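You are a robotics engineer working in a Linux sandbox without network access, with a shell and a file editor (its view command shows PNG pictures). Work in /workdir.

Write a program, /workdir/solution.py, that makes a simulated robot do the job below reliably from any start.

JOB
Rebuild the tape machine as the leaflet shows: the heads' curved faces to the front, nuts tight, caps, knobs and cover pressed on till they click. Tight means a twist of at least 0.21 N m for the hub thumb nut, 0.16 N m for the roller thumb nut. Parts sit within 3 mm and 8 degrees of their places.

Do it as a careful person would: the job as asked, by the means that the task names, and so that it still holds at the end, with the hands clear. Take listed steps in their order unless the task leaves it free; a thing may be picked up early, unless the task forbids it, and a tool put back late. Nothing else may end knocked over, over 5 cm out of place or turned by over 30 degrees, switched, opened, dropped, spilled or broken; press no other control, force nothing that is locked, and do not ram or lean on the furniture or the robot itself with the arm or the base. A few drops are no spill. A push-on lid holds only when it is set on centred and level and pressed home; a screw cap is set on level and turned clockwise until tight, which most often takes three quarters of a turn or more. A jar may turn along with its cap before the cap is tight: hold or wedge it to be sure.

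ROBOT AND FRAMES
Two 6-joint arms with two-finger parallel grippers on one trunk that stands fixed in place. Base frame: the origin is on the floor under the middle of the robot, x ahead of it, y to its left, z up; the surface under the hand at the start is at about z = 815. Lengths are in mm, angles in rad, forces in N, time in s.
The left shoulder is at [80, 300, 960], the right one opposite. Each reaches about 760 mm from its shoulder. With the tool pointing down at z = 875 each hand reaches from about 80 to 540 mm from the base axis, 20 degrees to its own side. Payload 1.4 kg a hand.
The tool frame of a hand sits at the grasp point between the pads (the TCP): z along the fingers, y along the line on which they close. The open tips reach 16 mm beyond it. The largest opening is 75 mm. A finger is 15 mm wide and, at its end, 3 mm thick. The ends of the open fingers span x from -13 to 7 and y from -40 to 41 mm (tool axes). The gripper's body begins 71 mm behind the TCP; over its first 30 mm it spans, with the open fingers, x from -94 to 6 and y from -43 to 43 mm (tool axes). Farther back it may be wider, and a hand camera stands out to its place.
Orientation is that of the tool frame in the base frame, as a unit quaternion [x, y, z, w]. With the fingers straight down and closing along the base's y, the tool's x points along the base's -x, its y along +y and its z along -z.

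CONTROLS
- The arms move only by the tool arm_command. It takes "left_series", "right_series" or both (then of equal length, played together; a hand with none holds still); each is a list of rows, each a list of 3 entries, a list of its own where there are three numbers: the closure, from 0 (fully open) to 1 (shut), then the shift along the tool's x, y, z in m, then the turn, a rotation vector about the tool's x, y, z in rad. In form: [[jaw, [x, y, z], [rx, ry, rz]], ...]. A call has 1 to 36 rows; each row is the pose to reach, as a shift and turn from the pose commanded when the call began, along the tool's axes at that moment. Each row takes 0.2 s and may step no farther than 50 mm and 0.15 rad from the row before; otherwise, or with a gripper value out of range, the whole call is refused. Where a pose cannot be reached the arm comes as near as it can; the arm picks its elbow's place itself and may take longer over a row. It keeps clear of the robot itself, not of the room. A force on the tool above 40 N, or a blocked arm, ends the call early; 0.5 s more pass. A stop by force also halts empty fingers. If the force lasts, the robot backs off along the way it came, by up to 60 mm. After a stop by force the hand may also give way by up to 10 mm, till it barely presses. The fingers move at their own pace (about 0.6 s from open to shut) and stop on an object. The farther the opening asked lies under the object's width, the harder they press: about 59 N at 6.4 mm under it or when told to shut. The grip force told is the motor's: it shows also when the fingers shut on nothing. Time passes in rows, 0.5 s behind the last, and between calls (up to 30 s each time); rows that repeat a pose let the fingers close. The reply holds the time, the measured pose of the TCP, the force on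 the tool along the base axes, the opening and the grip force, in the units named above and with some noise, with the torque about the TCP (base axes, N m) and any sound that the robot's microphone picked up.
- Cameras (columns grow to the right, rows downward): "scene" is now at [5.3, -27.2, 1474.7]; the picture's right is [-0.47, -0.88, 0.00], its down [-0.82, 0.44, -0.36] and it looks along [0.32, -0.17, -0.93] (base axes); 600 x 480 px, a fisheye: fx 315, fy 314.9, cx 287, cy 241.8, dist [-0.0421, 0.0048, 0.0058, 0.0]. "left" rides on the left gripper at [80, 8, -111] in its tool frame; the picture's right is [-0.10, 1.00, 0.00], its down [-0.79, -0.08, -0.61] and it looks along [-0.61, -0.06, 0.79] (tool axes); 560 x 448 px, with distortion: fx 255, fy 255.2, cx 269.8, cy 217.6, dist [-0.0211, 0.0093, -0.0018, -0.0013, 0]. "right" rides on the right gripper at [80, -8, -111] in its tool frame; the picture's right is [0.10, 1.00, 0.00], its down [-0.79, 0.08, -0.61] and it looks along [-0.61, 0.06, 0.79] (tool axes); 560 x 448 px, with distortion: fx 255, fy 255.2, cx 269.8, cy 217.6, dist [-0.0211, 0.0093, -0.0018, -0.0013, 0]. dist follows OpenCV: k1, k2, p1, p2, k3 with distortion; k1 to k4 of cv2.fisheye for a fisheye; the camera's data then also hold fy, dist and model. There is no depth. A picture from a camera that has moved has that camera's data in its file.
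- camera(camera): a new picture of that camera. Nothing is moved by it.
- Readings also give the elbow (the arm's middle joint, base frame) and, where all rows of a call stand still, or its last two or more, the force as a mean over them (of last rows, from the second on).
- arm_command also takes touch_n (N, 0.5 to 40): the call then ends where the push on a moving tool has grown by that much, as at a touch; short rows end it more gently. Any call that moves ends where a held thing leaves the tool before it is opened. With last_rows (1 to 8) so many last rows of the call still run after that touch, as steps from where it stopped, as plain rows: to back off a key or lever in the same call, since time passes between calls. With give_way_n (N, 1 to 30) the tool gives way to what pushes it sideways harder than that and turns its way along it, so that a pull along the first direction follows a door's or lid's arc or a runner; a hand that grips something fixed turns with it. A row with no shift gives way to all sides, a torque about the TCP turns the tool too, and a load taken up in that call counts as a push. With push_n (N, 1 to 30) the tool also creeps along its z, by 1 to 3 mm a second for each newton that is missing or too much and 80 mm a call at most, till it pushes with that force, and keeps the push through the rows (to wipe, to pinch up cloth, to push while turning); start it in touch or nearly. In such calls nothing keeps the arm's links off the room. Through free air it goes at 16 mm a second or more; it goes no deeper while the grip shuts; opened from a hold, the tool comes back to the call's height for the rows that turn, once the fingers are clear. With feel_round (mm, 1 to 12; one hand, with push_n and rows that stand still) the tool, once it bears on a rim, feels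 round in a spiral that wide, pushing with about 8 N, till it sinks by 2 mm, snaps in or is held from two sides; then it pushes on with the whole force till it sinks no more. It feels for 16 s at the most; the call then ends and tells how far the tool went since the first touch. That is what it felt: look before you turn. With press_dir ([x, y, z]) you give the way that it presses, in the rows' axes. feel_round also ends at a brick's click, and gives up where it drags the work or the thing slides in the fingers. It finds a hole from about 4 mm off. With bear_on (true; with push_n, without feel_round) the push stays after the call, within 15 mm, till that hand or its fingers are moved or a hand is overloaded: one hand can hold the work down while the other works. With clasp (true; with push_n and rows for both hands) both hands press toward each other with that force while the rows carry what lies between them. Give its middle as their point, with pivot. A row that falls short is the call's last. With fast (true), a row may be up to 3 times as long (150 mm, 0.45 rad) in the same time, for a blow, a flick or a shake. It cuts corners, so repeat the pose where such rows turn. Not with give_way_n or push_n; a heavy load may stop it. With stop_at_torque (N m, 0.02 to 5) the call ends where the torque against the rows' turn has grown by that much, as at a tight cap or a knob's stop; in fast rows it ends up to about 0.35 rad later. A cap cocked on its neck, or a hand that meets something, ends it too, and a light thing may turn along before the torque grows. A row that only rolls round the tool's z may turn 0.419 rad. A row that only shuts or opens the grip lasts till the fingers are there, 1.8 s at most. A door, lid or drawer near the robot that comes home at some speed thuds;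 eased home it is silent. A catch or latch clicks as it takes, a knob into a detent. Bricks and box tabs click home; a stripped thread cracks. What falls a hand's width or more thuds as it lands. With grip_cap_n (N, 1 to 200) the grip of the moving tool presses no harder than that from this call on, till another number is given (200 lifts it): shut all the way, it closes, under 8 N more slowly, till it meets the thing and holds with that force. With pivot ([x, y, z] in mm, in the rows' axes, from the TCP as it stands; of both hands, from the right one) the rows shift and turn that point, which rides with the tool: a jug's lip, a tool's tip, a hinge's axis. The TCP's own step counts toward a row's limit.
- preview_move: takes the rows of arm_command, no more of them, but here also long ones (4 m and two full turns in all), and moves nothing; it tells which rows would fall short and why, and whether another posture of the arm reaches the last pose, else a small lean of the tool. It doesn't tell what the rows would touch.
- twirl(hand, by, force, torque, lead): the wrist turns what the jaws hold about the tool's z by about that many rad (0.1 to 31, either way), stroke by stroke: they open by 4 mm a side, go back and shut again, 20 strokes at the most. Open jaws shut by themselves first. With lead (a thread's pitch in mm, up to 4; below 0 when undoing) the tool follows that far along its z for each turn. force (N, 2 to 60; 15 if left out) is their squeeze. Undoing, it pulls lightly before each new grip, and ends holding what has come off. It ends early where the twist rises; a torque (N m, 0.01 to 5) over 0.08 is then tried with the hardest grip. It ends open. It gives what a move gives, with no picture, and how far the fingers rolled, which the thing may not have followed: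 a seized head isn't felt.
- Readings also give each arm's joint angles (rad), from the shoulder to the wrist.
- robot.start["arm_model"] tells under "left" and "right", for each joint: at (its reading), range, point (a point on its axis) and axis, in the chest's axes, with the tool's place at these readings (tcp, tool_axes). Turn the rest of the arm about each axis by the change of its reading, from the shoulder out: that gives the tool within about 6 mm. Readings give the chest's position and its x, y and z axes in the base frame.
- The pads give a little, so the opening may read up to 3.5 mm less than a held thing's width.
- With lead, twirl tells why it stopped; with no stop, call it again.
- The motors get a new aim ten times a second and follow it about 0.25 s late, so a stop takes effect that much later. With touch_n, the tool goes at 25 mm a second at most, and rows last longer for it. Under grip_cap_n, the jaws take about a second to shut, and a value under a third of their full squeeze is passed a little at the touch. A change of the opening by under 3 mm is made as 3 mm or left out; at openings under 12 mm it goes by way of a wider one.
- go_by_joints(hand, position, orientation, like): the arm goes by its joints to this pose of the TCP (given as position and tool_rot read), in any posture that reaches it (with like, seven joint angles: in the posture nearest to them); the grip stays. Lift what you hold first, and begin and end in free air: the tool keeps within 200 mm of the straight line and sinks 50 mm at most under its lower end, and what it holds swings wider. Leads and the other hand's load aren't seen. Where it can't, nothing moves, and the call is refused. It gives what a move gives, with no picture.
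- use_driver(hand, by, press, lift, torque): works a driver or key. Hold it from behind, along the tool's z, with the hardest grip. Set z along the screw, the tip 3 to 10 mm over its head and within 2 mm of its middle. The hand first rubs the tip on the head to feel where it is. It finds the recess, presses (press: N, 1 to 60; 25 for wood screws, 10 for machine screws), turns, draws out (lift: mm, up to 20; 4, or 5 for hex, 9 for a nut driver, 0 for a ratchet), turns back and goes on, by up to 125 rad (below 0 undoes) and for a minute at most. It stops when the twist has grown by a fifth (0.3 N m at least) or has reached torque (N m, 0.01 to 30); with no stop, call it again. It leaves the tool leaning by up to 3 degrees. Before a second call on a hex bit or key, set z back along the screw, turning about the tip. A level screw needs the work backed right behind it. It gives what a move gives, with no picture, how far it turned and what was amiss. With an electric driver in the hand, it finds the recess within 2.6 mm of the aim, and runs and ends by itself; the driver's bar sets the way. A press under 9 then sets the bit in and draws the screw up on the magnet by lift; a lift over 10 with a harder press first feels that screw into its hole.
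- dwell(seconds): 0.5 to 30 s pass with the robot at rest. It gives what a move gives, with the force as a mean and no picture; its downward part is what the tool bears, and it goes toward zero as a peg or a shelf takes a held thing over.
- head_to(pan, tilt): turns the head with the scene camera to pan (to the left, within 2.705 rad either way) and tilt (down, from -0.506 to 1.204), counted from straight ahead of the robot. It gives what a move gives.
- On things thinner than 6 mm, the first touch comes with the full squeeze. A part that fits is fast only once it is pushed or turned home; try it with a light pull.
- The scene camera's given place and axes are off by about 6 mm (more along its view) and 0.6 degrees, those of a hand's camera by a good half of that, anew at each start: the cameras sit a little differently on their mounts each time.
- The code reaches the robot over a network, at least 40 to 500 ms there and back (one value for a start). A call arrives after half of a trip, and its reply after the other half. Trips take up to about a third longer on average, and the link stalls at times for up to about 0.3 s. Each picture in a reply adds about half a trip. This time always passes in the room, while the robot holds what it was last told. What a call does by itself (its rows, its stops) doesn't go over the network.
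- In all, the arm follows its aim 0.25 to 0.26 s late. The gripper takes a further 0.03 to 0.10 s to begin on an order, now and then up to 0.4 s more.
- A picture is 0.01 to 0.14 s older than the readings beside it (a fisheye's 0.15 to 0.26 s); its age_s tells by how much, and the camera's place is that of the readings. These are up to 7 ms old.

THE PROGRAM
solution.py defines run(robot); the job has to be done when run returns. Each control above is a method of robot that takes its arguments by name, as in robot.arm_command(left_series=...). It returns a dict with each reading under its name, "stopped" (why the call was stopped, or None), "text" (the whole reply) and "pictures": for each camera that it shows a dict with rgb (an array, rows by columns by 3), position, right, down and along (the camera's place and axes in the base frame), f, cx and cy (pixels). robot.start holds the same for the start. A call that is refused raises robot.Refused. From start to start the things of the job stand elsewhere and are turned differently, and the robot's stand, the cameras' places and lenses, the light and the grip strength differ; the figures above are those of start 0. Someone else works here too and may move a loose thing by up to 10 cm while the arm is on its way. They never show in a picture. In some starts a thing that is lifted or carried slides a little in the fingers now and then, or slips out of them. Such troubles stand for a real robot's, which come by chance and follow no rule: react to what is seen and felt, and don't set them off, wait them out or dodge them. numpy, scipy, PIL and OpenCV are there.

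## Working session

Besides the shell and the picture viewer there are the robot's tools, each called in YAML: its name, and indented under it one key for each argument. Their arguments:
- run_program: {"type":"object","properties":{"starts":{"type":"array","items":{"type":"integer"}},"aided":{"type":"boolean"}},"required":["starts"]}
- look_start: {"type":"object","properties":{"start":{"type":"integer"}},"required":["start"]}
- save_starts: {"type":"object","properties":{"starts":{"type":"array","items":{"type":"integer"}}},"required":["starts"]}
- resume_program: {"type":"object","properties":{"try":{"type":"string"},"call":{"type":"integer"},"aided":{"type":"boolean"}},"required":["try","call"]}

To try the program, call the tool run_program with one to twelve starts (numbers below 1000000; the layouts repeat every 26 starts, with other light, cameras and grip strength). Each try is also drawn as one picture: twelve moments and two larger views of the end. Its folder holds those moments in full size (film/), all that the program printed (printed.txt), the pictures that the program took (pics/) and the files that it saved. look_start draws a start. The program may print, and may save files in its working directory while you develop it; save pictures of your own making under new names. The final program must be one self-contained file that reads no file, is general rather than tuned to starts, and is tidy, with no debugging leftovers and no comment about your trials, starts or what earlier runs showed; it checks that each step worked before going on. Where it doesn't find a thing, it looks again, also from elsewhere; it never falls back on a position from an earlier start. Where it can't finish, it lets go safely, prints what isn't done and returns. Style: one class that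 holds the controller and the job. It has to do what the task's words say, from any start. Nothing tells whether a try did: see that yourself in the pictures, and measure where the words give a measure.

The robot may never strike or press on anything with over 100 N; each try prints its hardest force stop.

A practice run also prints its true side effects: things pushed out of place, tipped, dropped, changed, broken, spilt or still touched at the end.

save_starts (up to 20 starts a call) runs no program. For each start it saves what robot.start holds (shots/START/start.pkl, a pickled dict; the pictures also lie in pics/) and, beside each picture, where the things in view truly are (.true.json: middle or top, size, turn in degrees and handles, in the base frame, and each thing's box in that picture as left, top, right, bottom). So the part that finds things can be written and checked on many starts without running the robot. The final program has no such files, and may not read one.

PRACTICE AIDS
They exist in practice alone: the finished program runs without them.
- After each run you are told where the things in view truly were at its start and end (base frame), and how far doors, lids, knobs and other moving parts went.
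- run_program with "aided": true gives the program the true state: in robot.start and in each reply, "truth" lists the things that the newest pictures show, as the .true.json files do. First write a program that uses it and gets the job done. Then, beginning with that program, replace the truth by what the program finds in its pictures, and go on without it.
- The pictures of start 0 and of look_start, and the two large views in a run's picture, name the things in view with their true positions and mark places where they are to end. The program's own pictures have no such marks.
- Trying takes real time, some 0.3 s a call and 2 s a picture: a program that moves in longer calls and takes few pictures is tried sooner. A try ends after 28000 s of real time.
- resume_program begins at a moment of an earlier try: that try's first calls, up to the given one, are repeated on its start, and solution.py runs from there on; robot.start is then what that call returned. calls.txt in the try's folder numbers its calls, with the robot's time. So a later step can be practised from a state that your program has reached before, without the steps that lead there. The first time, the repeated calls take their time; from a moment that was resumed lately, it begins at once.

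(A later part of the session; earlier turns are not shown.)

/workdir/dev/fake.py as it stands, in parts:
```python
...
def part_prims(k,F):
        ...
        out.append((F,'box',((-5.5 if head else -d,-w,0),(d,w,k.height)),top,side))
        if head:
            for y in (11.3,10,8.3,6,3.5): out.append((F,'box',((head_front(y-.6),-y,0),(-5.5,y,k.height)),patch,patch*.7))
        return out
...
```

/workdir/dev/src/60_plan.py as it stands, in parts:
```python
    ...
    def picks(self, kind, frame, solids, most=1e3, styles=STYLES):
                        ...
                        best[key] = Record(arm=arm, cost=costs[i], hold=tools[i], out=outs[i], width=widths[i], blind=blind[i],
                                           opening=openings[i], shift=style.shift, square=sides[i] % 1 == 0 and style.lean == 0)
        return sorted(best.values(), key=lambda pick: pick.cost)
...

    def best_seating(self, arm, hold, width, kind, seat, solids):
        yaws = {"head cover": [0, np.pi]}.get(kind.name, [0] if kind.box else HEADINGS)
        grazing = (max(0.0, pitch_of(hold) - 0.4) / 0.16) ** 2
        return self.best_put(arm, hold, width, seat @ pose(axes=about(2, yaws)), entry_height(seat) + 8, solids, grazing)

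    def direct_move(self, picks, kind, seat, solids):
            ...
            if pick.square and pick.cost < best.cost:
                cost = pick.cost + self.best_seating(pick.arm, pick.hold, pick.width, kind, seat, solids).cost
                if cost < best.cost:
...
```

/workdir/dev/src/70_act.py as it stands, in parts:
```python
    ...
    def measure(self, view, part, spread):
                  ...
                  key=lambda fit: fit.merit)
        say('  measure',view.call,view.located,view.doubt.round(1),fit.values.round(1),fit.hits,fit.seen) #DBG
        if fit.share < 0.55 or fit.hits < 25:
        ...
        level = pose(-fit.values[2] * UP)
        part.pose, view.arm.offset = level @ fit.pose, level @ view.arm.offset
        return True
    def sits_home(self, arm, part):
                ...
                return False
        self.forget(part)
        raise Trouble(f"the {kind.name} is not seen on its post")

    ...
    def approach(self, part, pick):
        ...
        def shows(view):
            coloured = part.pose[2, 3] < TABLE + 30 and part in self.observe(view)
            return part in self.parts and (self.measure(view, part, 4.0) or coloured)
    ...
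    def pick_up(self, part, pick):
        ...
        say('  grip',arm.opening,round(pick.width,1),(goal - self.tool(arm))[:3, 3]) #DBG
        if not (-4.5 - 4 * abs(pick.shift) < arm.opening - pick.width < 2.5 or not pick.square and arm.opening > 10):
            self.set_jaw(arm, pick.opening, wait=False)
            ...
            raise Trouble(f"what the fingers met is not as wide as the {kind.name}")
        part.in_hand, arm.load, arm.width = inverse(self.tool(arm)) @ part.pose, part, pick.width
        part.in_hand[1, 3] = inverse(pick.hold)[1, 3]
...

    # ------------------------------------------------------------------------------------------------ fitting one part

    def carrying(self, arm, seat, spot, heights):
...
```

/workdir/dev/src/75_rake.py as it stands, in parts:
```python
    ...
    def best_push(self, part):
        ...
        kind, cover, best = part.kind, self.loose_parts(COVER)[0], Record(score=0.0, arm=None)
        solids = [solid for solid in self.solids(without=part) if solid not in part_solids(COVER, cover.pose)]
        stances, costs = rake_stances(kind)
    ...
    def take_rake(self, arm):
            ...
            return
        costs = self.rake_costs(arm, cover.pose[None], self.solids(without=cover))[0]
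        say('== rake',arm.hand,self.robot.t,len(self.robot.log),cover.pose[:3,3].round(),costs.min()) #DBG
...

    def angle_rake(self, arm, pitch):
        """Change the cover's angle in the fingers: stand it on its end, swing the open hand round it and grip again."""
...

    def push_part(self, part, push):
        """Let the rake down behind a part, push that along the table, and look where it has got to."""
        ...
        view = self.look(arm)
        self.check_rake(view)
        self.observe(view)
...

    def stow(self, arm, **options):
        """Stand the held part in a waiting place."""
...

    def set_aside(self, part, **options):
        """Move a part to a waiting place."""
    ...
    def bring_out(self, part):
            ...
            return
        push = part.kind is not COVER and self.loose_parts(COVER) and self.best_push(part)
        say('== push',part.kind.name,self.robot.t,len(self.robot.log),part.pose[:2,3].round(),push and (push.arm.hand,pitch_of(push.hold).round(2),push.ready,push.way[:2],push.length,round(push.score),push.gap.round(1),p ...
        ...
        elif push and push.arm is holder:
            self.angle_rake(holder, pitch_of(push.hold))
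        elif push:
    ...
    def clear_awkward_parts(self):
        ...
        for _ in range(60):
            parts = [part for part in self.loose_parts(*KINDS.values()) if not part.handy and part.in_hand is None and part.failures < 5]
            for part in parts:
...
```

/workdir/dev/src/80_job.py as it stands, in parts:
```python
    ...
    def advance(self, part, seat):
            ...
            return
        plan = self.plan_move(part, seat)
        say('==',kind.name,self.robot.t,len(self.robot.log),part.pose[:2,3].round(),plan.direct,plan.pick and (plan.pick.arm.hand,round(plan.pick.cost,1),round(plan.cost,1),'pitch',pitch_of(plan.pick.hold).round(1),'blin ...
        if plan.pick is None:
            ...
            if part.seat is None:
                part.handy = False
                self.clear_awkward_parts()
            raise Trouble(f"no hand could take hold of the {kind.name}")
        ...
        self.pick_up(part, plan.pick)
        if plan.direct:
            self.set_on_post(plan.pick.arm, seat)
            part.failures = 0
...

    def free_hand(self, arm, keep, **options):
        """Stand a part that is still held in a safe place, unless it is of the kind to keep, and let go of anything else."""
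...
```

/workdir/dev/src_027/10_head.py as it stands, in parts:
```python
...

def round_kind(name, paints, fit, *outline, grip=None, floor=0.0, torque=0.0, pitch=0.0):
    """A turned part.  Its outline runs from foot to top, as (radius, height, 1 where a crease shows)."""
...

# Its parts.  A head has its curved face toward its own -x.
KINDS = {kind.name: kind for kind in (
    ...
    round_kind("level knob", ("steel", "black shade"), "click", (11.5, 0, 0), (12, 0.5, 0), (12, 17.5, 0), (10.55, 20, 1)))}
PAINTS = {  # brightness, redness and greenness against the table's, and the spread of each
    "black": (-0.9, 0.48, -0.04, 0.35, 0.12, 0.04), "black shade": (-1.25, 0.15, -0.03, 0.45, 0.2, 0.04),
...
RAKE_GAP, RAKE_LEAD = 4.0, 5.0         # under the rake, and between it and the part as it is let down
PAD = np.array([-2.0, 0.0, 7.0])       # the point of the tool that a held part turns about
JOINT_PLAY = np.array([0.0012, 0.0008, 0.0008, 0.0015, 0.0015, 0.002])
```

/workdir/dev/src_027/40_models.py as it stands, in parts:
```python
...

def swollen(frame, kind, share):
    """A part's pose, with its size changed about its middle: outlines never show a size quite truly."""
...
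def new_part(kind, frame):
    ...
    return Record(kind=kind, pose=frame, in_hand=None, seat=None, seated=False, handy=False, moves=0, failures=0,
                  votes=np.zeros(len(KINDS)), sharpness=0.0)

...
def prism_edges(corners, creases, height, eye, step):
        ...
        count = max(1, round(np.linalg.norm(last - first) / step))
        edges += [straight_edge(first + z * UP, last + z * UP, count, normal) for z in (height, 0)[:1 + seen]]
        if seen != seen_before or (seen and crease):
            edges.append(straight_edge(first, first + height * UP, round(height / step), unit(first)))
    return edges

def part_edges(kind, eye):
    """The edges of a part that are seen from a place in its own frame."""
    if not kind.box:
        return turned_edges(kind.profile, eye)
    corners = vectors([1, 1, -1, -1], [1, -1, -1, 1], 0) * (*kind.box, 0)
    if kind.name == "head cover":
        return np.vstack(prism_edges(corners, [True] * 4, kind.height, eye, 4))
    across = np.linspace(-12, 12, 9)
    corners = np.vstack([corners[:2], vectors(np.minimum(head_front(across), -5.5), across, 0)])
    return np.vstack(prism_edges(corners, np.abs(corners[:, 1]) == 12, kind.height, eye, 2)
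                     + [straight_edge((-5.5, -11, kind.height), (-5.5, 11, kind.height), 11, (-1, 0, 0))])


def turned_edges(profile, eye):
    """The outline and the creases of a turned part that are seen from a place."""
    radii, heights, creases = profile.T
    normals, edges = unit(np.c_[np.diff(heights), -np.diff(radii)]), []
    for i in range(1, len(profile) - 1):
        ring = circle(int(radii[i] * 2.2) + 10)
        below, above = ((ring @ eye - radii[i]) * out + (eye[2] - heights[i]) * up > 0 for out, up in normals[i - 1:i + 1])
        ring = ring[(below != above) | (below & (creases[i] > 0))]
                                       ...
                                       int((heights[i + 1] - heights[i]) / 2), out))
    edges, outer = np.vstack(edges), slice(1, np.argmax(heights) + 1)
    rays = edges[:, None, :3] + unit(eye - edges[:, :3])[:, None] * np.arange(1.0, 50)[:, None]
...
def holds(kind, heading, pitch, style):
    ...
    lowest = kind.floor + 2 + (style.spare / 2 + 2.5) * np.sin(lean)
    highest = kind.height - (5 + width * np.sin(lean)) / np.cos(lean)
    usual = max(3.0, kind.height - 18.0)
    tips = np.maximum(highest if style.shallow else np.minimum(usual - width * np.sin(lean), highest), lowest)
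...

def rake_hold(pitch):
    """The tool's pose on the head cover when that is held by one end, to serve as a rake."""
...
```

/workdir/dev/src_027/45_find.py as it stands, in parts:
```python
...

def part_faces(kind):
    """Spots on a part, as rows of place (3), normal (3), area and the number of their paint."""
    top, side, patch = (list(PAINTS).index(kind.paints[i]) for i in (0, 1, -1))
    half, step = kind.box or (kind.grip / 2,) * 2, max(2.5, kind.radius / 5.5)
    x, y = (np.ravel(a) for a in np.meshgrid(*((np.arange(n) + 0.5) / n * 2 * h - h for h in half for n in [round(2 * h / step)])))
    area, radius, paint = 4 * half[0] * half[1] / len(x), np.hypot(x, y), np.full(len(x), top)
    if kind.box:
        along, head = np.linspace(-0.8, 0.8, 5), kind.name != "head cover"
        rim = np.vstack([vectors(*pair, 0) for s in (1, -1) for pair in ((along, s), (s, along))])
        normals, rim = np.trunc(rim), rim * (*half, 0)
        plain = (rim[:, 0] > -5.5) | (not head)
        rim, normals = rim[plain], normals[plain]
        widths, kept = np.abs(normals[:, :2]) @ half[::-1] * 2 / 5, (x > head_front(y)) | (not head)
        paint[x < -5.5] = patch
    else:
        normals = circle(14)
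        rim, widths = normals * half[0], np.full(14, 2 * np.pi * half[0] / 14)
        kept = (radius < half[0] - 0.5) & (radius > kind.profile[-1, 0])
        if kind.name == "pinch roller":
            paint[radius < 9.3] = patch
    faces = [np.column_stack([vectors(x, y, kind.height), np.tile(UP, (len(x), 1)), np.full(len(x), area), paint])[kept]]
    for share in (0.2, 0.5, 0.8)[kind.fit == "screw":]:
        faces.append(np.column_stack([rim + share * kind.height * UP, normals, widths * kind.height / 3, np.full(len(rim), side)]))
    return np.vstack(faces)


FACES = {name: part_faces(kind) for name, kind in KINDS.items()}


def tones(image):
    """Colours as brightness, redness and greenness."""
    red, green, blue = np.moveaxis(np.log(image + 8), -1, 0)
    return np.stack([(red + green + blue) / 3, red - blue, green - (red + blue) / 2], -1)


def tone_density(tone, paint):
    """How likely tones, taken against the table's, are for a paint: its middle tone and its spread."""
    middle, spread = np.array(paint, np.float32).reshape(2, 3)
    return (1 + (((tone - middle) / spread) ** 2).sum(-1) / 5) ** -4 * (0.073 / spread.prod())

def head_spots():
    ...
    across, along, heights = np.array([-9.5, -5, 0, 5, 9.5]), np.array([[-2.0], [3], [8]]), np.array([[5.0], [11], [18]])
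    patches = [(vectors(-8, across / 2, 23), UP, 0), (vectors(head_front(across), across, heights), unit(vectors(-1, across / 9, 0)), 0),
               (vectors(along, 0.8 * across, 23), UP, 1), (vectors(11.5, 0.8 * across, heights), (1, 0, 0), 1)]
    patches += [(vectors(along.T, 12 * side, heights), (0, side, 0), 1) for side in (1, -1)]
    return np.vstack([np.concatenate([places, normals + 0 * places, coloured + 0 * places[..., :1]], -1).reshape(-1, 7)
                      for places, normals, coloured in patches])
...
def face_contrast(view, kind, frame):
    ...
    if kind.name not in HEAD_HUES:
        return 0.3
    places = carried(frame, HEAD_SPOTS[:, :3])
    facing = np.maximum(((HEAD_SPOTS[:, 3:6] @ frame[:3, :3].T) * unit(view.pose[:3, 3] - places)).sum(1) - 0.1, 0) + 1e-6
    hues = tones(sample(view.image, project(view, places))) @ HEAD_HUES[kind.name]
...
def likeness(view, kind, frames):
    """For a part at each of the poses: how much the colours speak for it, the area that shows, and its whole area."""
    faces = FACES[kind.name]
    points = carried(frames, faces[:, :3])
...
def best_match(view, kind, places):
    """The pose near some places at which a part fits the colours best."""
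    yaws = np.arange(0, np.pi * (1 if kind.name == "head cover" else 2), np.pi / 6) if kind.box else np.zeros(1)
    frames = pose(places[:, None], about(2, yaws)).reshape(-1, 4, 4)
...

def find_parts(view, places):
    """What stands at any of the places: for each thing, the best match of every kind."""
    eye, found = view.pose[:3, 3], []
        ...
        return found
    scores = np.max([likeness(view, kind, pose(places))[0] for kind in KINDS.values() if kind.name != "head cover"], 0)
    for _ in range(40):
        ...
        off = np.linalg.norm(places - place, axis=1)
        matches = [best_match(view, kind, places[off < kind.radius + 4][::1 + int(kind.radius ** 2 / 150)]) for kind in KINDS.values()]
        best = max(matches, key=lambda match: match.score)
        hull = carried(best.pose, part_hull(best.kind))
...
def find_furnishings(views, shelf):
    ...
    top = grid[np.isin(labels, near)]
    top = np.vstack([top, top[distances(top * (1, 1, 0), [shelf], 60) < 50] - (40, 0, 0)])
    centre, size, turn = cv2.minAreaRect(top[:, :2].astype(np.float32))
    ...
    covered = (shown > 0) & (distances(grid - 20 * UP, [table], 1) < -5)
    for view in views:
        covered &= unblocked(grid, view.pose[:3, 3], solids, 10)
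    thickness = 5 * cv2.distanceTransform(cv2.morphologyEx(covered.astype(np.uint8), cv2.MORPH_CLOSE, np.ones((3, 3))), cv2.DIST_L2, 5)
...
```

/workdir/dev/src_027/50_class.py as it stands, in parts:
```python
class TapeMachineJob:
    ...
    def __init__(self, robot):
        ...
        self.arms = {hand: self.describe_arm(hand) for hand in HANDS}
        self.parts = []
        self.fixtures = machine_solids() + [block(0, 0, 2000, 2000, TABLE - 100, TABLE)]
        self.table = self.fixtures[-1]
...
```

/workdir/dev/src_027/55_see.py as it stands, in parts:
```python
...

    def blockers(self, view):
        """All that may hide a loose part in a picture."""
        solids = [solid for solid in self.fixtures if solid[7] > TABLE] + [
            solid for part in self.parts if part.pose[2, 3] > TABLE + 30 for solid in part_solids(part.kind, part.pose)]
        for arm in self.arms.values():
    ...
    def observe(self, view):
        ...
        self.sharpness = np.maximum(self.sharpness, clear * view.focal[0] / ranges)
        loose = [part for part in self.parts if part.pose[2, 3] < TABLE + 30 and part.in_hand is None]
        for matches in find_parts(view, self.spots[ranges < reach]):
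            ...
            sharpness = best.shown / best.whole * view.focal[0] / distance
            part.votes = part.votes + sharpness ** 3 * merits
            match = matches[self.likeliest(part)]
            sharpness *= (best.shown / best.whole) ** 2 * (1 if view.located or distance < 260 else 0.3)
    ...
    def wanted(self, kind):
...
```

View /workdir/dev/m.png

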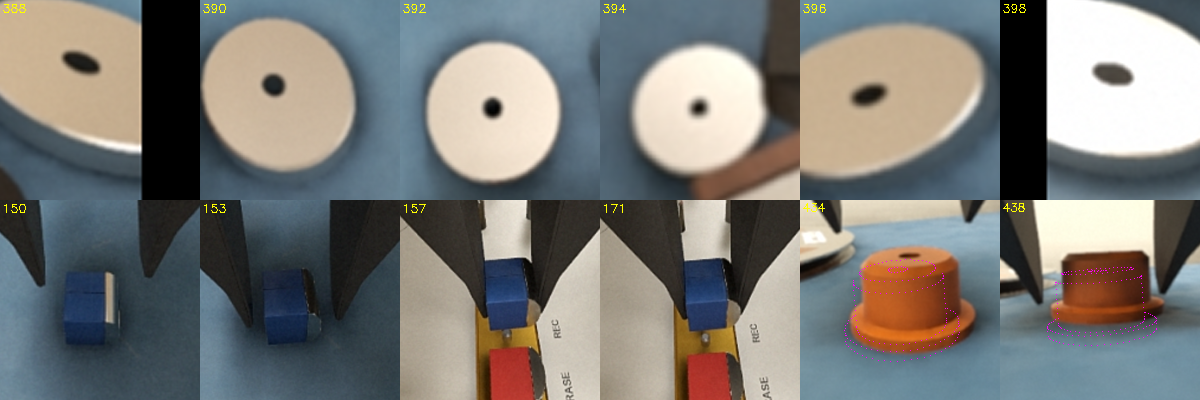

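```bash
cd /workdir/dev; cp -r src src_028; cat > p.py <<'E'
from ed import *
# ---- kinds
span('10_head','def round_kind(','# Its parts.','''def new_kind(**values):
    kind = Record(attitude=np.eye(4), waist=values["height"], **values)
    kind.upright = kind
    return kind


def round_kind(name, paints, fit, bore, *outline, grip=None, floor=0.0, torque=0.0, pitch=0.0):
    """A turned part.  Its outline runs from foot to top, as (radius, height, 1 where a crease shows)."""
    radius, height = np.max(outline, 0)[:2]
    top = (bore, height - 3, 0) if outline[-1][0] == bore else (0, height, 0)
    return new_kind(name=name, paints=paints, fit=fit, bore=bore, profile=np.array([(bore, 3, 0), (bore, 0, 1), *outline, top], float),
                    box=None, radius=float(radius), height=float(height), grip=grip or 2.0 * radius, floor=floor, torque=torque, pitch=pitch)


def box_kind(name, paints, fit, deep, wide, height):
    return new_kind(name=name, paints=paints, fit=fit, box=(deep, wide), radius=np.hypot(deep, wide), height=height, floor=0.0)


''')
span('10_head','# Its parts.','PAINTS = {','''# Its parts, with the paints of top and side.  A head has its curved face toward its own -x.
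KINDS = {kind.name: kind for kind in (
    box_kind("erase head", ("red", "red"), "loose", 11.5, 12, 23),
    box_kind("record head", ("blue", "blue"), "loose", 11.5, 12, 23),
    box_kind("playback head", ("green", "green"), "loose", 11.5, 12, 23),
    box_kind("head cover", ("cream", "cream"), "click", 20.5, 53.5, 34),
    round_kind("pinch roller", ("black", "black"), "loose", 4.2,
               (16, 0, 0), (18, 2, 0), (18, 18, 0), (16, 20, 0), (9.3, 20, 1), (4.2, 20, 1)),
    round_kind("capstan sleeve", ("brass", "brass"), "loose", 4.05,
               (7.6, 0, 1), (8, 0.4, 0), (8, 23.6, 0), (7.6, 24, 0), (4.05, 24, 1)),
    round_kind("roller thumb nut", ("brass", "brass"), "screw", 4.05,
               (8, 0, 1), (8, 4.5, 0), (12.6, 4.5, 0), (13, 4.9, 0), (13, 14.8, 0), (11.8, 16, 0), (4.05, 16, 1),
               floor=3.5, torque=0.16, pitch=1.4),
    round_kind("guide roller", ("white", "white"), "loose", 4.1,
               (14, 0, 1), (14, 4, 1), (12.35, 5.5, 0), (12.35, 14.5, 0), (14, 16, 0), (14, 20, 1), (4.1, 20, 1)),
    round_kind("roller cap", ("yellow", "yellow"), "click", 4.1, (9.7, 0, 1), (10, 0.3, 0), (10, 12.5, 0), (8.8, 14, 0)),
    round_kind("reel table", ("black", "steel"), "loose", 4.1,
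               (27, 0, 1), (28, 1, 0), (28, 12.3, 0), (25.8, 12.3, 1), (25.8, 14, 0)),
    round_kind("hub adaptor", ("orange", "orange"), "loose", 4.05,
               (24, 0, 1), (24, 3.5, 1), (19, 3.5, 1), (19, 22.6, 1), (16, 26, 1), (4.05, 26, 1), grip=38.0, floor=4.0),
    round_kind("hub thumb nut", ("black", "black"), "screw", 4.1,
               (9, 0, 1), (9, 4.6, 0), (15.5, 4.6, 0), (16, 5.1, 0), (16, 14.5, 0), (14.5, 16, 0), (4.1, 16, 1),
               floor=3.5, torque=0.21, pitch=1.2),
    round_kind("level knob", ("steel", "black"), "click", 3.1, (11.5, 0, 1), (12, 0.5, 0), (12, 17.5, 0), (10.55, 20, 1)))}
SAME_BOTH_WAYS = ("pinch roller", "capstan sleeve", "guide roller")
HEAD_HOLES = ((3, 6), (3, -6))
''')
sub('10_head','''PAD = np.array([-2.0, 0.0, 7.0])       # the point of the tool that a held part turns about
''','''PAD = np.array([-2.0, 0.0, 7.0])       # the point of the tool that a held part turns about
LEAST_PITCH, MOST_PITCH = -0.65, 0.88  # of a hand that grips something on the ground
QUARTER = np.pi / 2
''')
# ---- models
sub('40_models','''def swollen(''','''def resting(kind, axes):
    """The pose of a part, turned by these axes, that rests on the ground with its middle over the origin."""
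    hull = part_hull(kind) @ axes.T
    return pose(-np.r_[(hull.min(0) + hull.max(0))[:2] / 2, hull[:, 2].min()], axes)


def fallen_kinds(kind):
    """The ways in which a part may lie after a fall, each as a kind of its own."""
    rolls = [1] if kind is COVER else range(4 if kind.box else 1)
    turns = [about(1, QUARTER) @ about(2, roll * QUARTER) for roll in rolls] + [about(1, np.pi)] * (kind.name not in SAME_BOTH_WAYS)
    for axes in turns:
        deep, wide, height = np.ptp(part_hull(kind) @ axes.T, axis=0) / (2, 2, 1)
        box = (deep, wide) if kind.box or axes[2, 2] > -0.5 else None
        waist = height / 2 if box and not kind.box else height - kind.floor
        yield Record(**{**vars(kind), "attitude": resting(kind, axes), "box": box, "radius": np.hypot(*box) if box else wide,
                        "height": height, "waist": waist, "grip": 2 * wide, "floor": 0.0})


FALLEN = {kind: list(fallen_kinds(kind)) for kind in KINDS.values()}


def swollen(''')
sub('40_models','votes=np.zeros(len(KINDS)), sharpness=0.0)','votes={}, sharpness=0.0, looks=0)')
sub('40_models','''        edges += [straight_edge(first + z * UP, last + z * UP, count, normal) for z in (height, 0)[:1 + seen]]
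''','''        edges += [straight_edge(first + z * UP, last + z * UP, count, normal)
                  for z, end_seen in ((height, eye[2] > height), (0, eye[2] < 0)) if seen or end_seen]
''')
span('40_models','def part_edges(','def turned_edges','''def part_edges(kind, eye):
    """The edges of a part that are seen from a place in its frame."""
    if kind is not kind.upright:
        edges = part_edges(kind.upright, carried(inverse(kind.attitude), eye[None])[0])
        edges[:, :9] = edges[:, :9] @ np.kron(np.eye(3), kind.attitude[:3, :3].T)
        edges[:, :3] += kind.attitude[:3, 3]
        return edges
    if not kind.box:
        return turned_edges(kind.profile, eye)
    corners = vectors([1, 1, -1, -1], [1, -1, -1, 1], 0) * (*kind.box, 0)
    if kind is COVER:
        return np.vstack(prism_edges(corners, [True] * 4, kind.height, eye, 4))
    across, ring = np.linspace(-12, 12, 9), circle(8)
    corners = np.vstack([corners[:2], vectors(np.minimum(head_front(across), -5.5), across, 0)])
    edges = prism_edges(corners, np.abs(corners[:, 1]) == 12, kind.height, eye, 2)
    edges += [straight_edge((-5.5, -11, z), (-5.5, 11, z), 11, (-1, 0, 0)) for z in [0] * (eye[2] < 0) + [kind.height] * (eye[2] > kind.height)]
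    return np.vstack(edges + [edge_samples(2.6 * ring + (*hole, 0), np.cross(ring, UP), ring) for hole in HEAD_HOLES if unit(eye)[2] < -0.3])


'''.replace("[0] * (eye[2] < 0) + [kind.height] * (eye[2] > kind.height)","(0, kind.height) if (eye[2] - z) * (z - 1) > 0"))
sub('40_models','slice(1, np.argmax(heights) + 1)','slice(2, np.argmax(heights) + 1)')
sub('40_models','''    highest = kind.height - (5 + width * np.sin(lean)) / np.cos(lean)
    usual = max(3.0, kind.height - 18.0)''','''    highest = kind.waist - (5 + width * np.sin(lean)) / np.cos(lean)
    usual = max(3.0, kind.waist - 18.0)''')
sub('40_models','''def rake_hold(pitch):''','''def off_the_ground(tools):
    """Tool poses, each raised so far that its fingertips clear the ground."""
    return raised(tools, np.maximum(2.5 - carried(tools, FINGER_POINTS[:, :3])[..., 2].min(-1), 0))


def rake_hold(pitch):''')
# ---- faces
span('45_find','def part_faces(','def tones(','''def part_faces(kind):
    """Spots on a part that may show, as rows of place (3), normal (3), area and the number of their paint."""
    shape, paints = kind.upright, list(PAINTS)
    top, side, steel, black = (paints.index(paint) for paint in (*shape.paints, "steel", "black"))
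    half, step = shape.box or (shape.grip / 2,) * 2, max(2.5, shape.radius / 5.5)
    x, y = (np.ravel(a) for a in np.meshgrid(*((np.arange(n) + 0.5) / n * 2 * h - h for h in half for n in [round(2 * h / step)])))
    area, radius, head = 4 * half[0] * half[1] / len(x), np.hypot(x, y), shape.name in HEAD_HUES
    if shape.box:
        along = np.linspace(-0.8, 0.8, 5)
        rim = np.vstack([vectors(*pair, 0) for s in (1, -1) for pair in ((along, s), (s, along))])
        normals, rim = np.trunc(rim), rim * (*half, 0)
        plain = (rim[:, 0] > -5.5) | (not head)
        rim, normals = rim[plain], normals[plain]
        widths, bright = np.abs(normals[:, :2]) @ half[::-1] * 2 / 5, head & (x < -5.5)
        on_top = on_foot = (x > head_front(y)) | (not head)
        holes = head & (np.min([np.hypot(x - hole[0], y - hole[1]) for hole in HEAD_HOLES], 0) < 2.3)
    else:
        normals = circle(14)
        rim, widths = normals * half[0], np.full(14, 2 * np.pi * half[0] / 14)
        on_foot, holes, bright = radius < half[0] - 0.5, radius < shape.bore, (radius < 9.3) & (shape.name == "pinch roller")
        on_top = on_foot & (radius > shape.profile[-1, 0])
    faces = [np.column_stack([vectors(x, y, z), np.tile(normal, (len(x), 1)), np.full(len(x), area), paint])[kept]
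             for z, normal, paint, kept in ((shape.height, UP, np.where(bright, steel, top), on_top),
                                            (0, -UP, np.select([holes, bright], [black, steel], side), on_foot))]
    for share in (0.2, 0.5, 0.8)[shape.fit == "screw":]:
        faces.append(np.column_stack([rim + share * shape.height * UP, normals, widths * shape.height / 3, np.full(len(rim), side)]))
    if head:
        faces.append(np.array([(head_front(y), y, z, -1, 0, 0, 58, steel) for y in (-7, 0, 7) for z in (5, 11.5, 18)]))
    faces = np.vstack(faces)
    faces[:, :3], faces[:, 3:6] = carried(kind.attitude, faces[:, :3]), faces[:, 3:6] @ kind.attitude[:3, :3].T
    mirror = head & (faces[:, 7] == steel) & (faces[:, 6] == 58) & (faces[:, 5] < 0.6)
    faces[:, 7] += faces[:, 5] < 0.6
    return faces[(faces[:, 5] > -0.5) & ~mirror]


FACES = {shape: part_faces(shape) for kind in KINDS.values() for shape in (kind, *FALLEN[kind])}


''')
sub('45_find','''    if head:
        faces.append(np.array([(head_front(y), y, z, -1, 0, 0, 58, steel)''','''    if head and kind.attitude[2, 0] < -0.5:
        faces.append(np.array([(head_front(y), y, z, -1, 0, 0, 58, steel)''')
sub('45_find','''    mirror = head & (faces[:, 7] == steel) & (faces[:, 6] == 58) & (faces[:, 5] < 0.6)
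''','')
sub('45_find','faces[(faces[:, 5] > -0.5) & ~mirror]','faces[faces[:, 5] > -0.5]')
sub('45_find','''        return 0.3
    places = carried(frame, HEAD_SPOTS[:, :3])''','''        return 0.3
    frame = frame @ kind.attitude
    places = carried(frame, HEAD_SPOTS[:, :3])''')
sub('45_find','''    patches = [(vectors(-8, across / 2, 23), UP, 0), (vectors(head_front(across), across, heights), unit(vectors(-1, across / 9, 0)), 0),
               (vectors(along, 0.8 * across, 23), UP, 1), (vectors(11.5, 0.8 * across, heights), (1, 0, 0), 1)]
    patches += [(vectors(along.T, 12 * side, heights), (0, side, 0), 1) for side in (1, -1)]
''','''    patches = [(vectors(head_front(across), across, heights), unit(vectors(-1, across / 9, 0)), 0),
               (vectors(11.5, 0.8 * across, heights), (1, 0, 0), 1)]
    for side, end in ((1, 23), (-1, 0)):
        patches += [(vectors(-8, across / 2, end), side * UP, 0), (vectors(along, 0.8 * across, end), side * UP, 1),
                    (vectors(along.T, 12 * side, heights), (0, side, 0), 1)]
''')
sub('45_find','faces = FACES[kind.name]','faces = FACES[kind]')
sub('45_find','np.pi * (1 if kind.name == "head cover" else 2)','np.pi * (1 if kind is COVER else 2)')
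sub('45_find','''def find_parts(view, places):
    """What stands at any of the places: for each thing, the best match of every kind."""''','''def find_parts(view, places, kinds):
    """What stands at any of the places: for each thing, the best match of each of the kinds."""''')
sub('45_find','for kind in KINDS.values() if kind.name != "head cover"], 0)','for kind in [kind for kind in kinds if kind is not COVER]], 0)'.replace('[kind for kind in kinds if kind is not COVER]','kinds if kind is not COVER'))
sub('45_find','[::1 + int(kind.radius ** 2 / 150)]) for kind in KINDS.values()]','[::1 + int(kind.radius ** 2 / 150)]) for kind in kinds]')
sub('45_find','[shelf], 60) < 50]','[shelf], 60) < 44]')
# ---- seeing
sub('50_class','''        self.parts = []
''','''        self.parts, self.lost = [], set()
''')
sub('55_see','''    def blockers(self, view):''','''    def sought(self, part):
        """Whether a part is told by its colours: all are on the table, and on the panel those of a kind that has been lost."""
        return part.in_hand is None and part.seat is None and (part.pose[2, 3] < TABLE + 30 or part.kind.upright in self.lost)

    def blockers(self, view):''')
sub('55_see','solid for part in self.parts if part.pose[2, 3] > TABLE + 30 for solid','solid for part in self.parts if part.in_hand is None and not self.sought(part) for solid')
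span('55_see','        loose = [part for part in self.parts if part.pose[2, 3] < TABLE + 30','            best = max(matches','''        loose, lost = [part for part in self.parts if self.sought(part)], [kind for kind in KINDS.values() if kind in self.lost and self.wanted(kind)]
        fallen, spots = [shape for kind in lost for shape in FALLEN[kind]], self.spots[ranges < reach]
        found = find_parts(view, spots[spots[:, 2] < 0], [*KINDS.values(), *fallen])
        for matches in found + (find_parts(view, spots[spots[:, 2] == 0], lost + fallen) if lost else []):
''')
sub('55_see','''            part.votes = part.votes + sharpness ** 3 * merits
            match = matches[self.likeliest(part)]
''','''            for match, worth in zip(matches, merits):
                part.votes[match.kind] = part.votes.get(match.kind, 0) + sharpness ** 3 * worth
            match = max(matches, key=lambda match: part.votes[match.kind] * (1 if self.wanted(match.kind) else 0.75))
''')
sub('55_see','FACES[part.kind.name]','FACES[part.kind]')
sub('55_see','''                    self.forget(part)
        return shown''','''                    self.forget(part, lost=False)
        return shown''')
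span('55_see','        return COUNTS[kind.name] - sum(','        self.parts = [other','''        return COUNTS[kind.name] - sum(part.kind is kind.upright and part.seated for part in self.parts)

    def forget(self, part, *frames, lost=True):
        """Give up a part's place; all round it, and round other poses, wants looking at again.  What is lost may have fallen."""
        if lost:
            self.lost.add(part.kind.upright)
''')
span('55_see','            spots = plan_grid((-400, -800)','        for view in views:\n            self.observe','''            spots = plan_grid((-400, -800), (500, 800), 4, TABLE).reshape(-1, 3)
            spots = spots[self.on_table(spots, 6) & (self.reaches(spots).min(0) < 800)]
            spots[(np.abs(spots[:, :2]) < DECK_HALF).all(1), 2] = 0
            self.spots = spots[distances(spots + np.outer(np.where(spots[:, 2] < 0, 10, 6), UP), self.fixtures, 8) > 4]
            self.sharpness = 1.0 * (self.spots[:, 2] == 0)
''')
sub('55_see','''        """The parts of some kinds that are still to be fitted: first a held one, then those that have been seen best."""
        return sorted((part for part in self.parts if part.kind in kinds and not part.seated),
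                      key=lambda part: (part.in_hand is None, -part.sharpness))''','''        """The parts of some kinds that are still to be fitted: first those that are or were in hand, then the best seen."""
        return sorted((part for part in self.parts if part.kind.upright in kinds and not part.seated),
                      key=lambda part: (part.in_hand is None, not part.handled, -part.sharpness))''')
sub('40_models','sharpness=0.0, looks=0)','sharpness=0.0, looks=0, handled=False)')
sub('55_see','len(self.loose_parts(part.kind)) > self.wanted(part.kind)]','len(self.loose_parts(part.kind.upright)) > self.wanted(part.kind)]')
sub('55_see','''                self.sharpness *= 0.3 if attempt else 1
''','''                if attempt:
                    self.sharpness *= 0.3
                    self.lost.update(KINDS[name] for name in missing)
''')
# ---- planning
sub('60_plan','''    def best_seating(self, arm, hold, width, kind, seat, solids):
''','''    def best_seating(self, arm, hold, width, kind, seat, solids):
        if kind is not kind.upright:
            return Record(cost=0 if abs((inverse(kind.attitude) @ hold)[2, 1]) < 0.1 else np.inf)
''')
sub('60_plan','opening=openings[i], shift=style.shift, square','opening=openings[i], shift=style.shift, weak=style.shallow or abs(style.shift) == 1,\n                                           square')
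sub('60_plan','cost = pick.cost + self.best_seating(','cost = pick.cost + 9 * pick.weak + self.best_seating(')
# ---- acting
span('70_act','''        say('  measure',view.call''','        part.pose, view.arm.offset =','''        if fit.share < 0.65 and fit.seen > 40:
            steps, rises = np.arange(-14, 15, 7), [0] if view.located else np.arange(-10, 11, 5)
            starts = pose(vectors(*np.meshgrid(steps, steps, rises)).reshape(-1, 3)) @ part.pose
            moved = max((self.fit_standing(view, part, start, (4, 4, spreads[2], 0.15)) for start in starts), key=lambda fit: fit.merit)
            fit = moved if moved.share > max(0.65, fit.share + 0.15) and moved.hits > fit.hits else fit
        say('  measure',view.call,view.located,view.doubt.round(1),(fit.pose-part.pose)[:3,3].round(1),fit.hits,fit.seen) #DBG
        if fit.share < 0.55 or fit.hits < 25:
            return False
        level = pose((part.pose - fit.pose)[2, 3] * UP)
''')
sub('70_act','coloured = part.pose[2, 3] < TABLE + 30 and part in self.observe(view)','coloured = self.sought(part) and part in self.observe(view)')
sub('70_act','''< 2.5 or not pick.square and arm.opening > 10):''','''< 2.5
                or not (pick.square and kind is kind.upright) and arm.opening > 10):''')
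sub('70_act','part.in_hand, arm.load, arm.width = inverse(self.tool(arm)) @ part.pose, part, pick.width','part.in_hand, part.handled, arm.load, arm.width = inverse(self.tool(arm)) @ part.pose, True, part, pick.width')
sub('70_act','''    # ------------------------------------------------------------------------------------------------ fitting one part
''','''    def check_hold(self, view):
        part = view.arm.load
        if view.arm.opening < 5 or self.measure_held(view, part) < 0.45:
            raise Trouble(f"the {part.kind.name} does not sit well in the fingers")

    def regrip(self, arm, quarters, pitch):
        """Stand the held part, tipped by some quarter turns about the fingers' closing line; swing the opened hand round it
        to a new pitch, and grip it again.  Where the hand can't lean far enough, the part drops the last few degrees."""
        part, kind, solids, opening = arm.load, arm.load.kind, self.solids(), min(arm.width + 18, FULL_OPENING)
        across = part.in_hand[1, :3]
        lying = resting(kind, about(1, quarters * QUARTER) @ about(2, np.arctan2(across[0], across[1])))
        point = carried(lying, max(kind.height - 10, min(kind.height - 3, 12)) * UP[None])[0]
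        if kind.box:
            point[2] = max(point[2], carried(lying, part_hull(kind))[:, 2].max() - 18.5)

        def swing(tilt):
            first = lying @ inverse(part.in_hand)
            first = first @ pose(PAD, about(1, tilt * np.sign(pitch_of(first)))) @ pose(-PAD)
            rest = pose(point, tool_axes(0, np.linspace(pitch_of(first), pitch, 7)[1:])) @ pose(-PAD)
            return off_the_ground(np.concatenate([first[None], rest]))

        spots = pose(self.free_spots(30, solids, self.tool(arm)[:3, 3], count=30)[:, None], about(2, HEADINGS[::2])).reshape(-1, 4, 4)
        tilts, outs = np.arange(1 if kind is COVER and quarters % 2 else 4) * 0.07, np.tile(20 * UP, (len(spots), 1))
        costs = np.array([self.rate(arm, spots @ swing(tilt)[0], outs, opening, solids) + 25 * tilt for tilt in tilts])
        costs += self.rate(arm, spots @ swing(0)[-1], outs, opening, solids)
        tilt, spot = tilts[np.argmin(costs.min(1))], spots[np.argmin(costs.min(0))]
        say('== regrip',kind.name,arm.hand,self.robot.t,len(self.robot.log),quarters,pitch_of(lying@inverse(part.in_hand)).round(2),round(pitch,2),tilt,spot[:3,3].round(),costs.min()) #DBG
        if costs.min() == np.inf:
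            raise Trouble(f"there is no room to turn the {kind.name}")
        self.use(arm)
        self.travel(arm, raised(spot @ swing(tilt)[0], 16))
        self.measure_held(self.look(arm), part)
        self.shift(arm, raised(spot @ swing(tilt)[0], -5), 6)
        spot[:2, 3] += (self.tool(arm) - spot @ swing(tilt)[0])[:2, 3]
        tools = spot @ swing(tilt)
        self.move_straight(arm, raised(self.relaxed(arm), -1.0), 15, wait=False)
        try:
            self.set_jaw(arm, opening)
            self.note_bias(arm)
            self.follow(arm, angles_for(arm, arm.bias @ tools[1:]), 16)
            self.settle(arm, tools[-1], 2.0)
        finally:
            self.set_jaw(arm, 0)
            part.in_hand = inverse(self.tool(arm)) @ spot @ lying
            part.in_hand[1, 3] = 0
        say('  swung',(self.tool(arm)-tools[-1])[:3,3],arm.force,arm.opening) #DBG
        self.move_straight(arm, raised(self.aimed(arm), 45), 12)
        self.check_hold(self.look(arm))

    def stow(self, arm, **options):
        """Stand the held part in a waiting place; first grip it anew till the fingers come from above."""
        part = arm.load
        for _ in range(4):
            pitch = pitch_of(inverse(part.in_hand))
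            if LEAST_PITCH < pitch < 0.75:
                break
            quarters = np.ceil((pitch - MOST_PITCH - 0.2) / QUARTER) if pitch > 0 else np.floor((pitch - LEAST_PITCH + 0.2) / QUARTER)
            self.regrip(arm, quarters, (MOST_PITCH + 0.1 * (part.kind is COVER), 0.0, LEAST_PITCH)[int(np.sign(quarters)) + 1])
        frames, onward = self.waiting_places(part, pose(SEATS[part.kind.name][0]), **options)
        put = self.best_put(arm, inverse(part.in_hand), arm.width, frames, part.kind.height + 10, self.solids(), onward)
        if put.cost == np.inf:
            raise Trouble(f"the hand reaches no free place for the {part.kind.name}")
        self.use(arm)
        self.put_down(arm, put.frame)

    # ------------------------------------------------------------------------------------------------ fitting one part
''')
# ---- rake
span('75_rake','    def angle_rake(','    def push_part','')
span('75_rake','    def stow(','    def set_aside','')
sub('75_rake','self.check_rake(view)','self.check_hold(view)')
sub('75_rake','self.angle_rake(holder, pitch_of(push.hold))','self.regrip(holder, -1, pitch_of(push.hold) + QUARTER)')
sub('75_rake','''        costs = self.rake_costs(arm, cover.pose[None]''','''        if cover.kind is not COVER:
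            self.advance(cover, pose(SEATS[COVER.name][0]))
            return
        costs = self.rake_costs(arm, cover.pose[None]''')
sub('75_rake','not in part_solids(COVER, cover.pose)]','not in part_solids(cover.kind, cover.pose)]')
sub('75_rake','''        push = part.kind is not COVER and self.loose_parts(COVER) and''','''        if self.wanted(COVER) and not self.loose_parts(COVER):
            self.take_stock(COVER)
        push = part.kind.upright is not COVER and self.loose_parts(COVER) and''')
sub('75_rake','''            parts = [part for part in self.loose_parts(*KINDS.values()) if not part.handy and part.in_hand is None and part.failures < 5]''',
'''            parts = [part for kind in KINDS.values() for part in self.loose_parts(kind)[:self.wanted(kind)]
                     if not part.handy and part.in_hand is None and part.seat is None and part.failures < 5]''')
# ---- job
sub('80_job','''        plan = self.plan_move(part, seat)
''','''        if part.in_hand is not None:
            self.stow(next(arm for arm in self.arms.values() if arm.load is part))
            return
        if kind.upright in self.lost and self.sought(part) and part.looks < 2:
            part.looks += 1
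            self.observe(self.look_at(part))
            return
        plan = self.plan_move(part, seat)
''')
sub('80_job','''                part.handy = False
''','''                part.handy, part.failures = False, 0
''')
span('80_job','        if plan.direct:\n','    def free_hand','''        arm = plan.pick.arm
        if not plan.direct:
            self.put_down(arm, plan.frame)
        elif kind is not kind.upright:
            part.kind, part.in_hand, part.votes, part.looks = kind.upright, part.in_hand @ kind.attitude, {}, 0
            self.stow(arm)
        elif arm.opening < arm.width - 4 and not part.moves:
            self.stow(arm)
        else:
            self.set_on_post(arm, seat)
            part.failures = 0
            part.seated = self.sits_home(arm, part) and (kind.fit == "loose" or kind.fit == "click" and self.clicked)

''')
sub('80_job',"say('==',kind.name,","say('==',kind.name,kind.attitude[2,:3].round().astype(int) if kind is not kind.upright else '',")
E
python3 p.py && python3 -c "
from lib import *
for k in KINDS.values(): print(k.name,len(FACES[k]),[(f.box and tuple(np.round(f.box,1)),round(f.height,1),round(f.waist,1),len(FACES[f])) for f in FALLEN[k]][-2:])
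"
```

```text
erase head 97 [((np.float64(11.5), np.float64(11.5)), np.float64(24.0), np.float64(24.0), 143), ((np.float64(11.5), np.float64(12.0)), np.float64(23.0), np.float64(23.0), 97)]
record head 97 [((np.float64(11.5), np.float64(11.5)), np.float64(24.0), np.float64(24.0), 143), ((np.float64(11.5), np.float64(12.0)), np.float64(23.0), np.float64(23.0), 97)]
playback head 97 [((np.float64(11.5), np.float64(11.5)), np.float64(24.0), np.float64(24.0), 143), ((np.float64(11.5), np.float64(12.0)), np.float64(23.0), np.float64(23.0), 97)]
head cover 100 [((np.float64(17.0), np.float64(20.5)), np.float64(107.0), np.float64(107.0), 125), ((np.float64(20.5), np.float64(53.5)), np.float64(34.0), np.float64(34.0), 100)]
pinch roller 126 [((np.float64(10.0), np.float64(18.0)), np.float64(36.0), np.float64(18.0), 200)]
capstan sleeve 62 [((np.float64(12.0), np.float64(8.0)), np.float64(16.0), np.float64(8.0), 71)]
roller thumb nut 100 [((np.float64(8.0), np.float64(13.0)), np.float64(26.0), np.float64(13.0), 166), (None, np.float64(16.0), np.float64(12.5), 104)]
guide roller 122 [((np.float64(10.0), np.float64(14.0)), np.float64(28.0), np.float64(14.0), 196)]
roller cap 86 [((np.float64(7.0), np.float64(10.0)), np.float64(20.0), np.float64(10.0), 115), (None, np.float64(14.0), np.float64(14.0), 86)]
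reel table 138 [((np.float64(7.0), np.float64(28.0)), np.float64(56.0), np.float64(28.0), 220), (None, np.float64(14.0), np.float64(14.0), 139)]
hub adaptor 102 [((np.float64(13.0), np.float64(24.0)), np.float64(48.0), np.float64(24.0), 148), (None, np.float64(26.0), np.float64(22.0), 103)]
hub thumb nut 112 [((np.float64(8.0), np.float64(16.0)), np.float64(32.0), np.float64(16.0), 191), (None, np.float64(16.0), np.float64(12.5), 117)]
level knob 118 [((np.float64(10.0), np.float64(12.0)), np.float64(24.0), np.float64(12.0), 179), (None, np.float64(20.0), np.float64(20.0), 118)]
```

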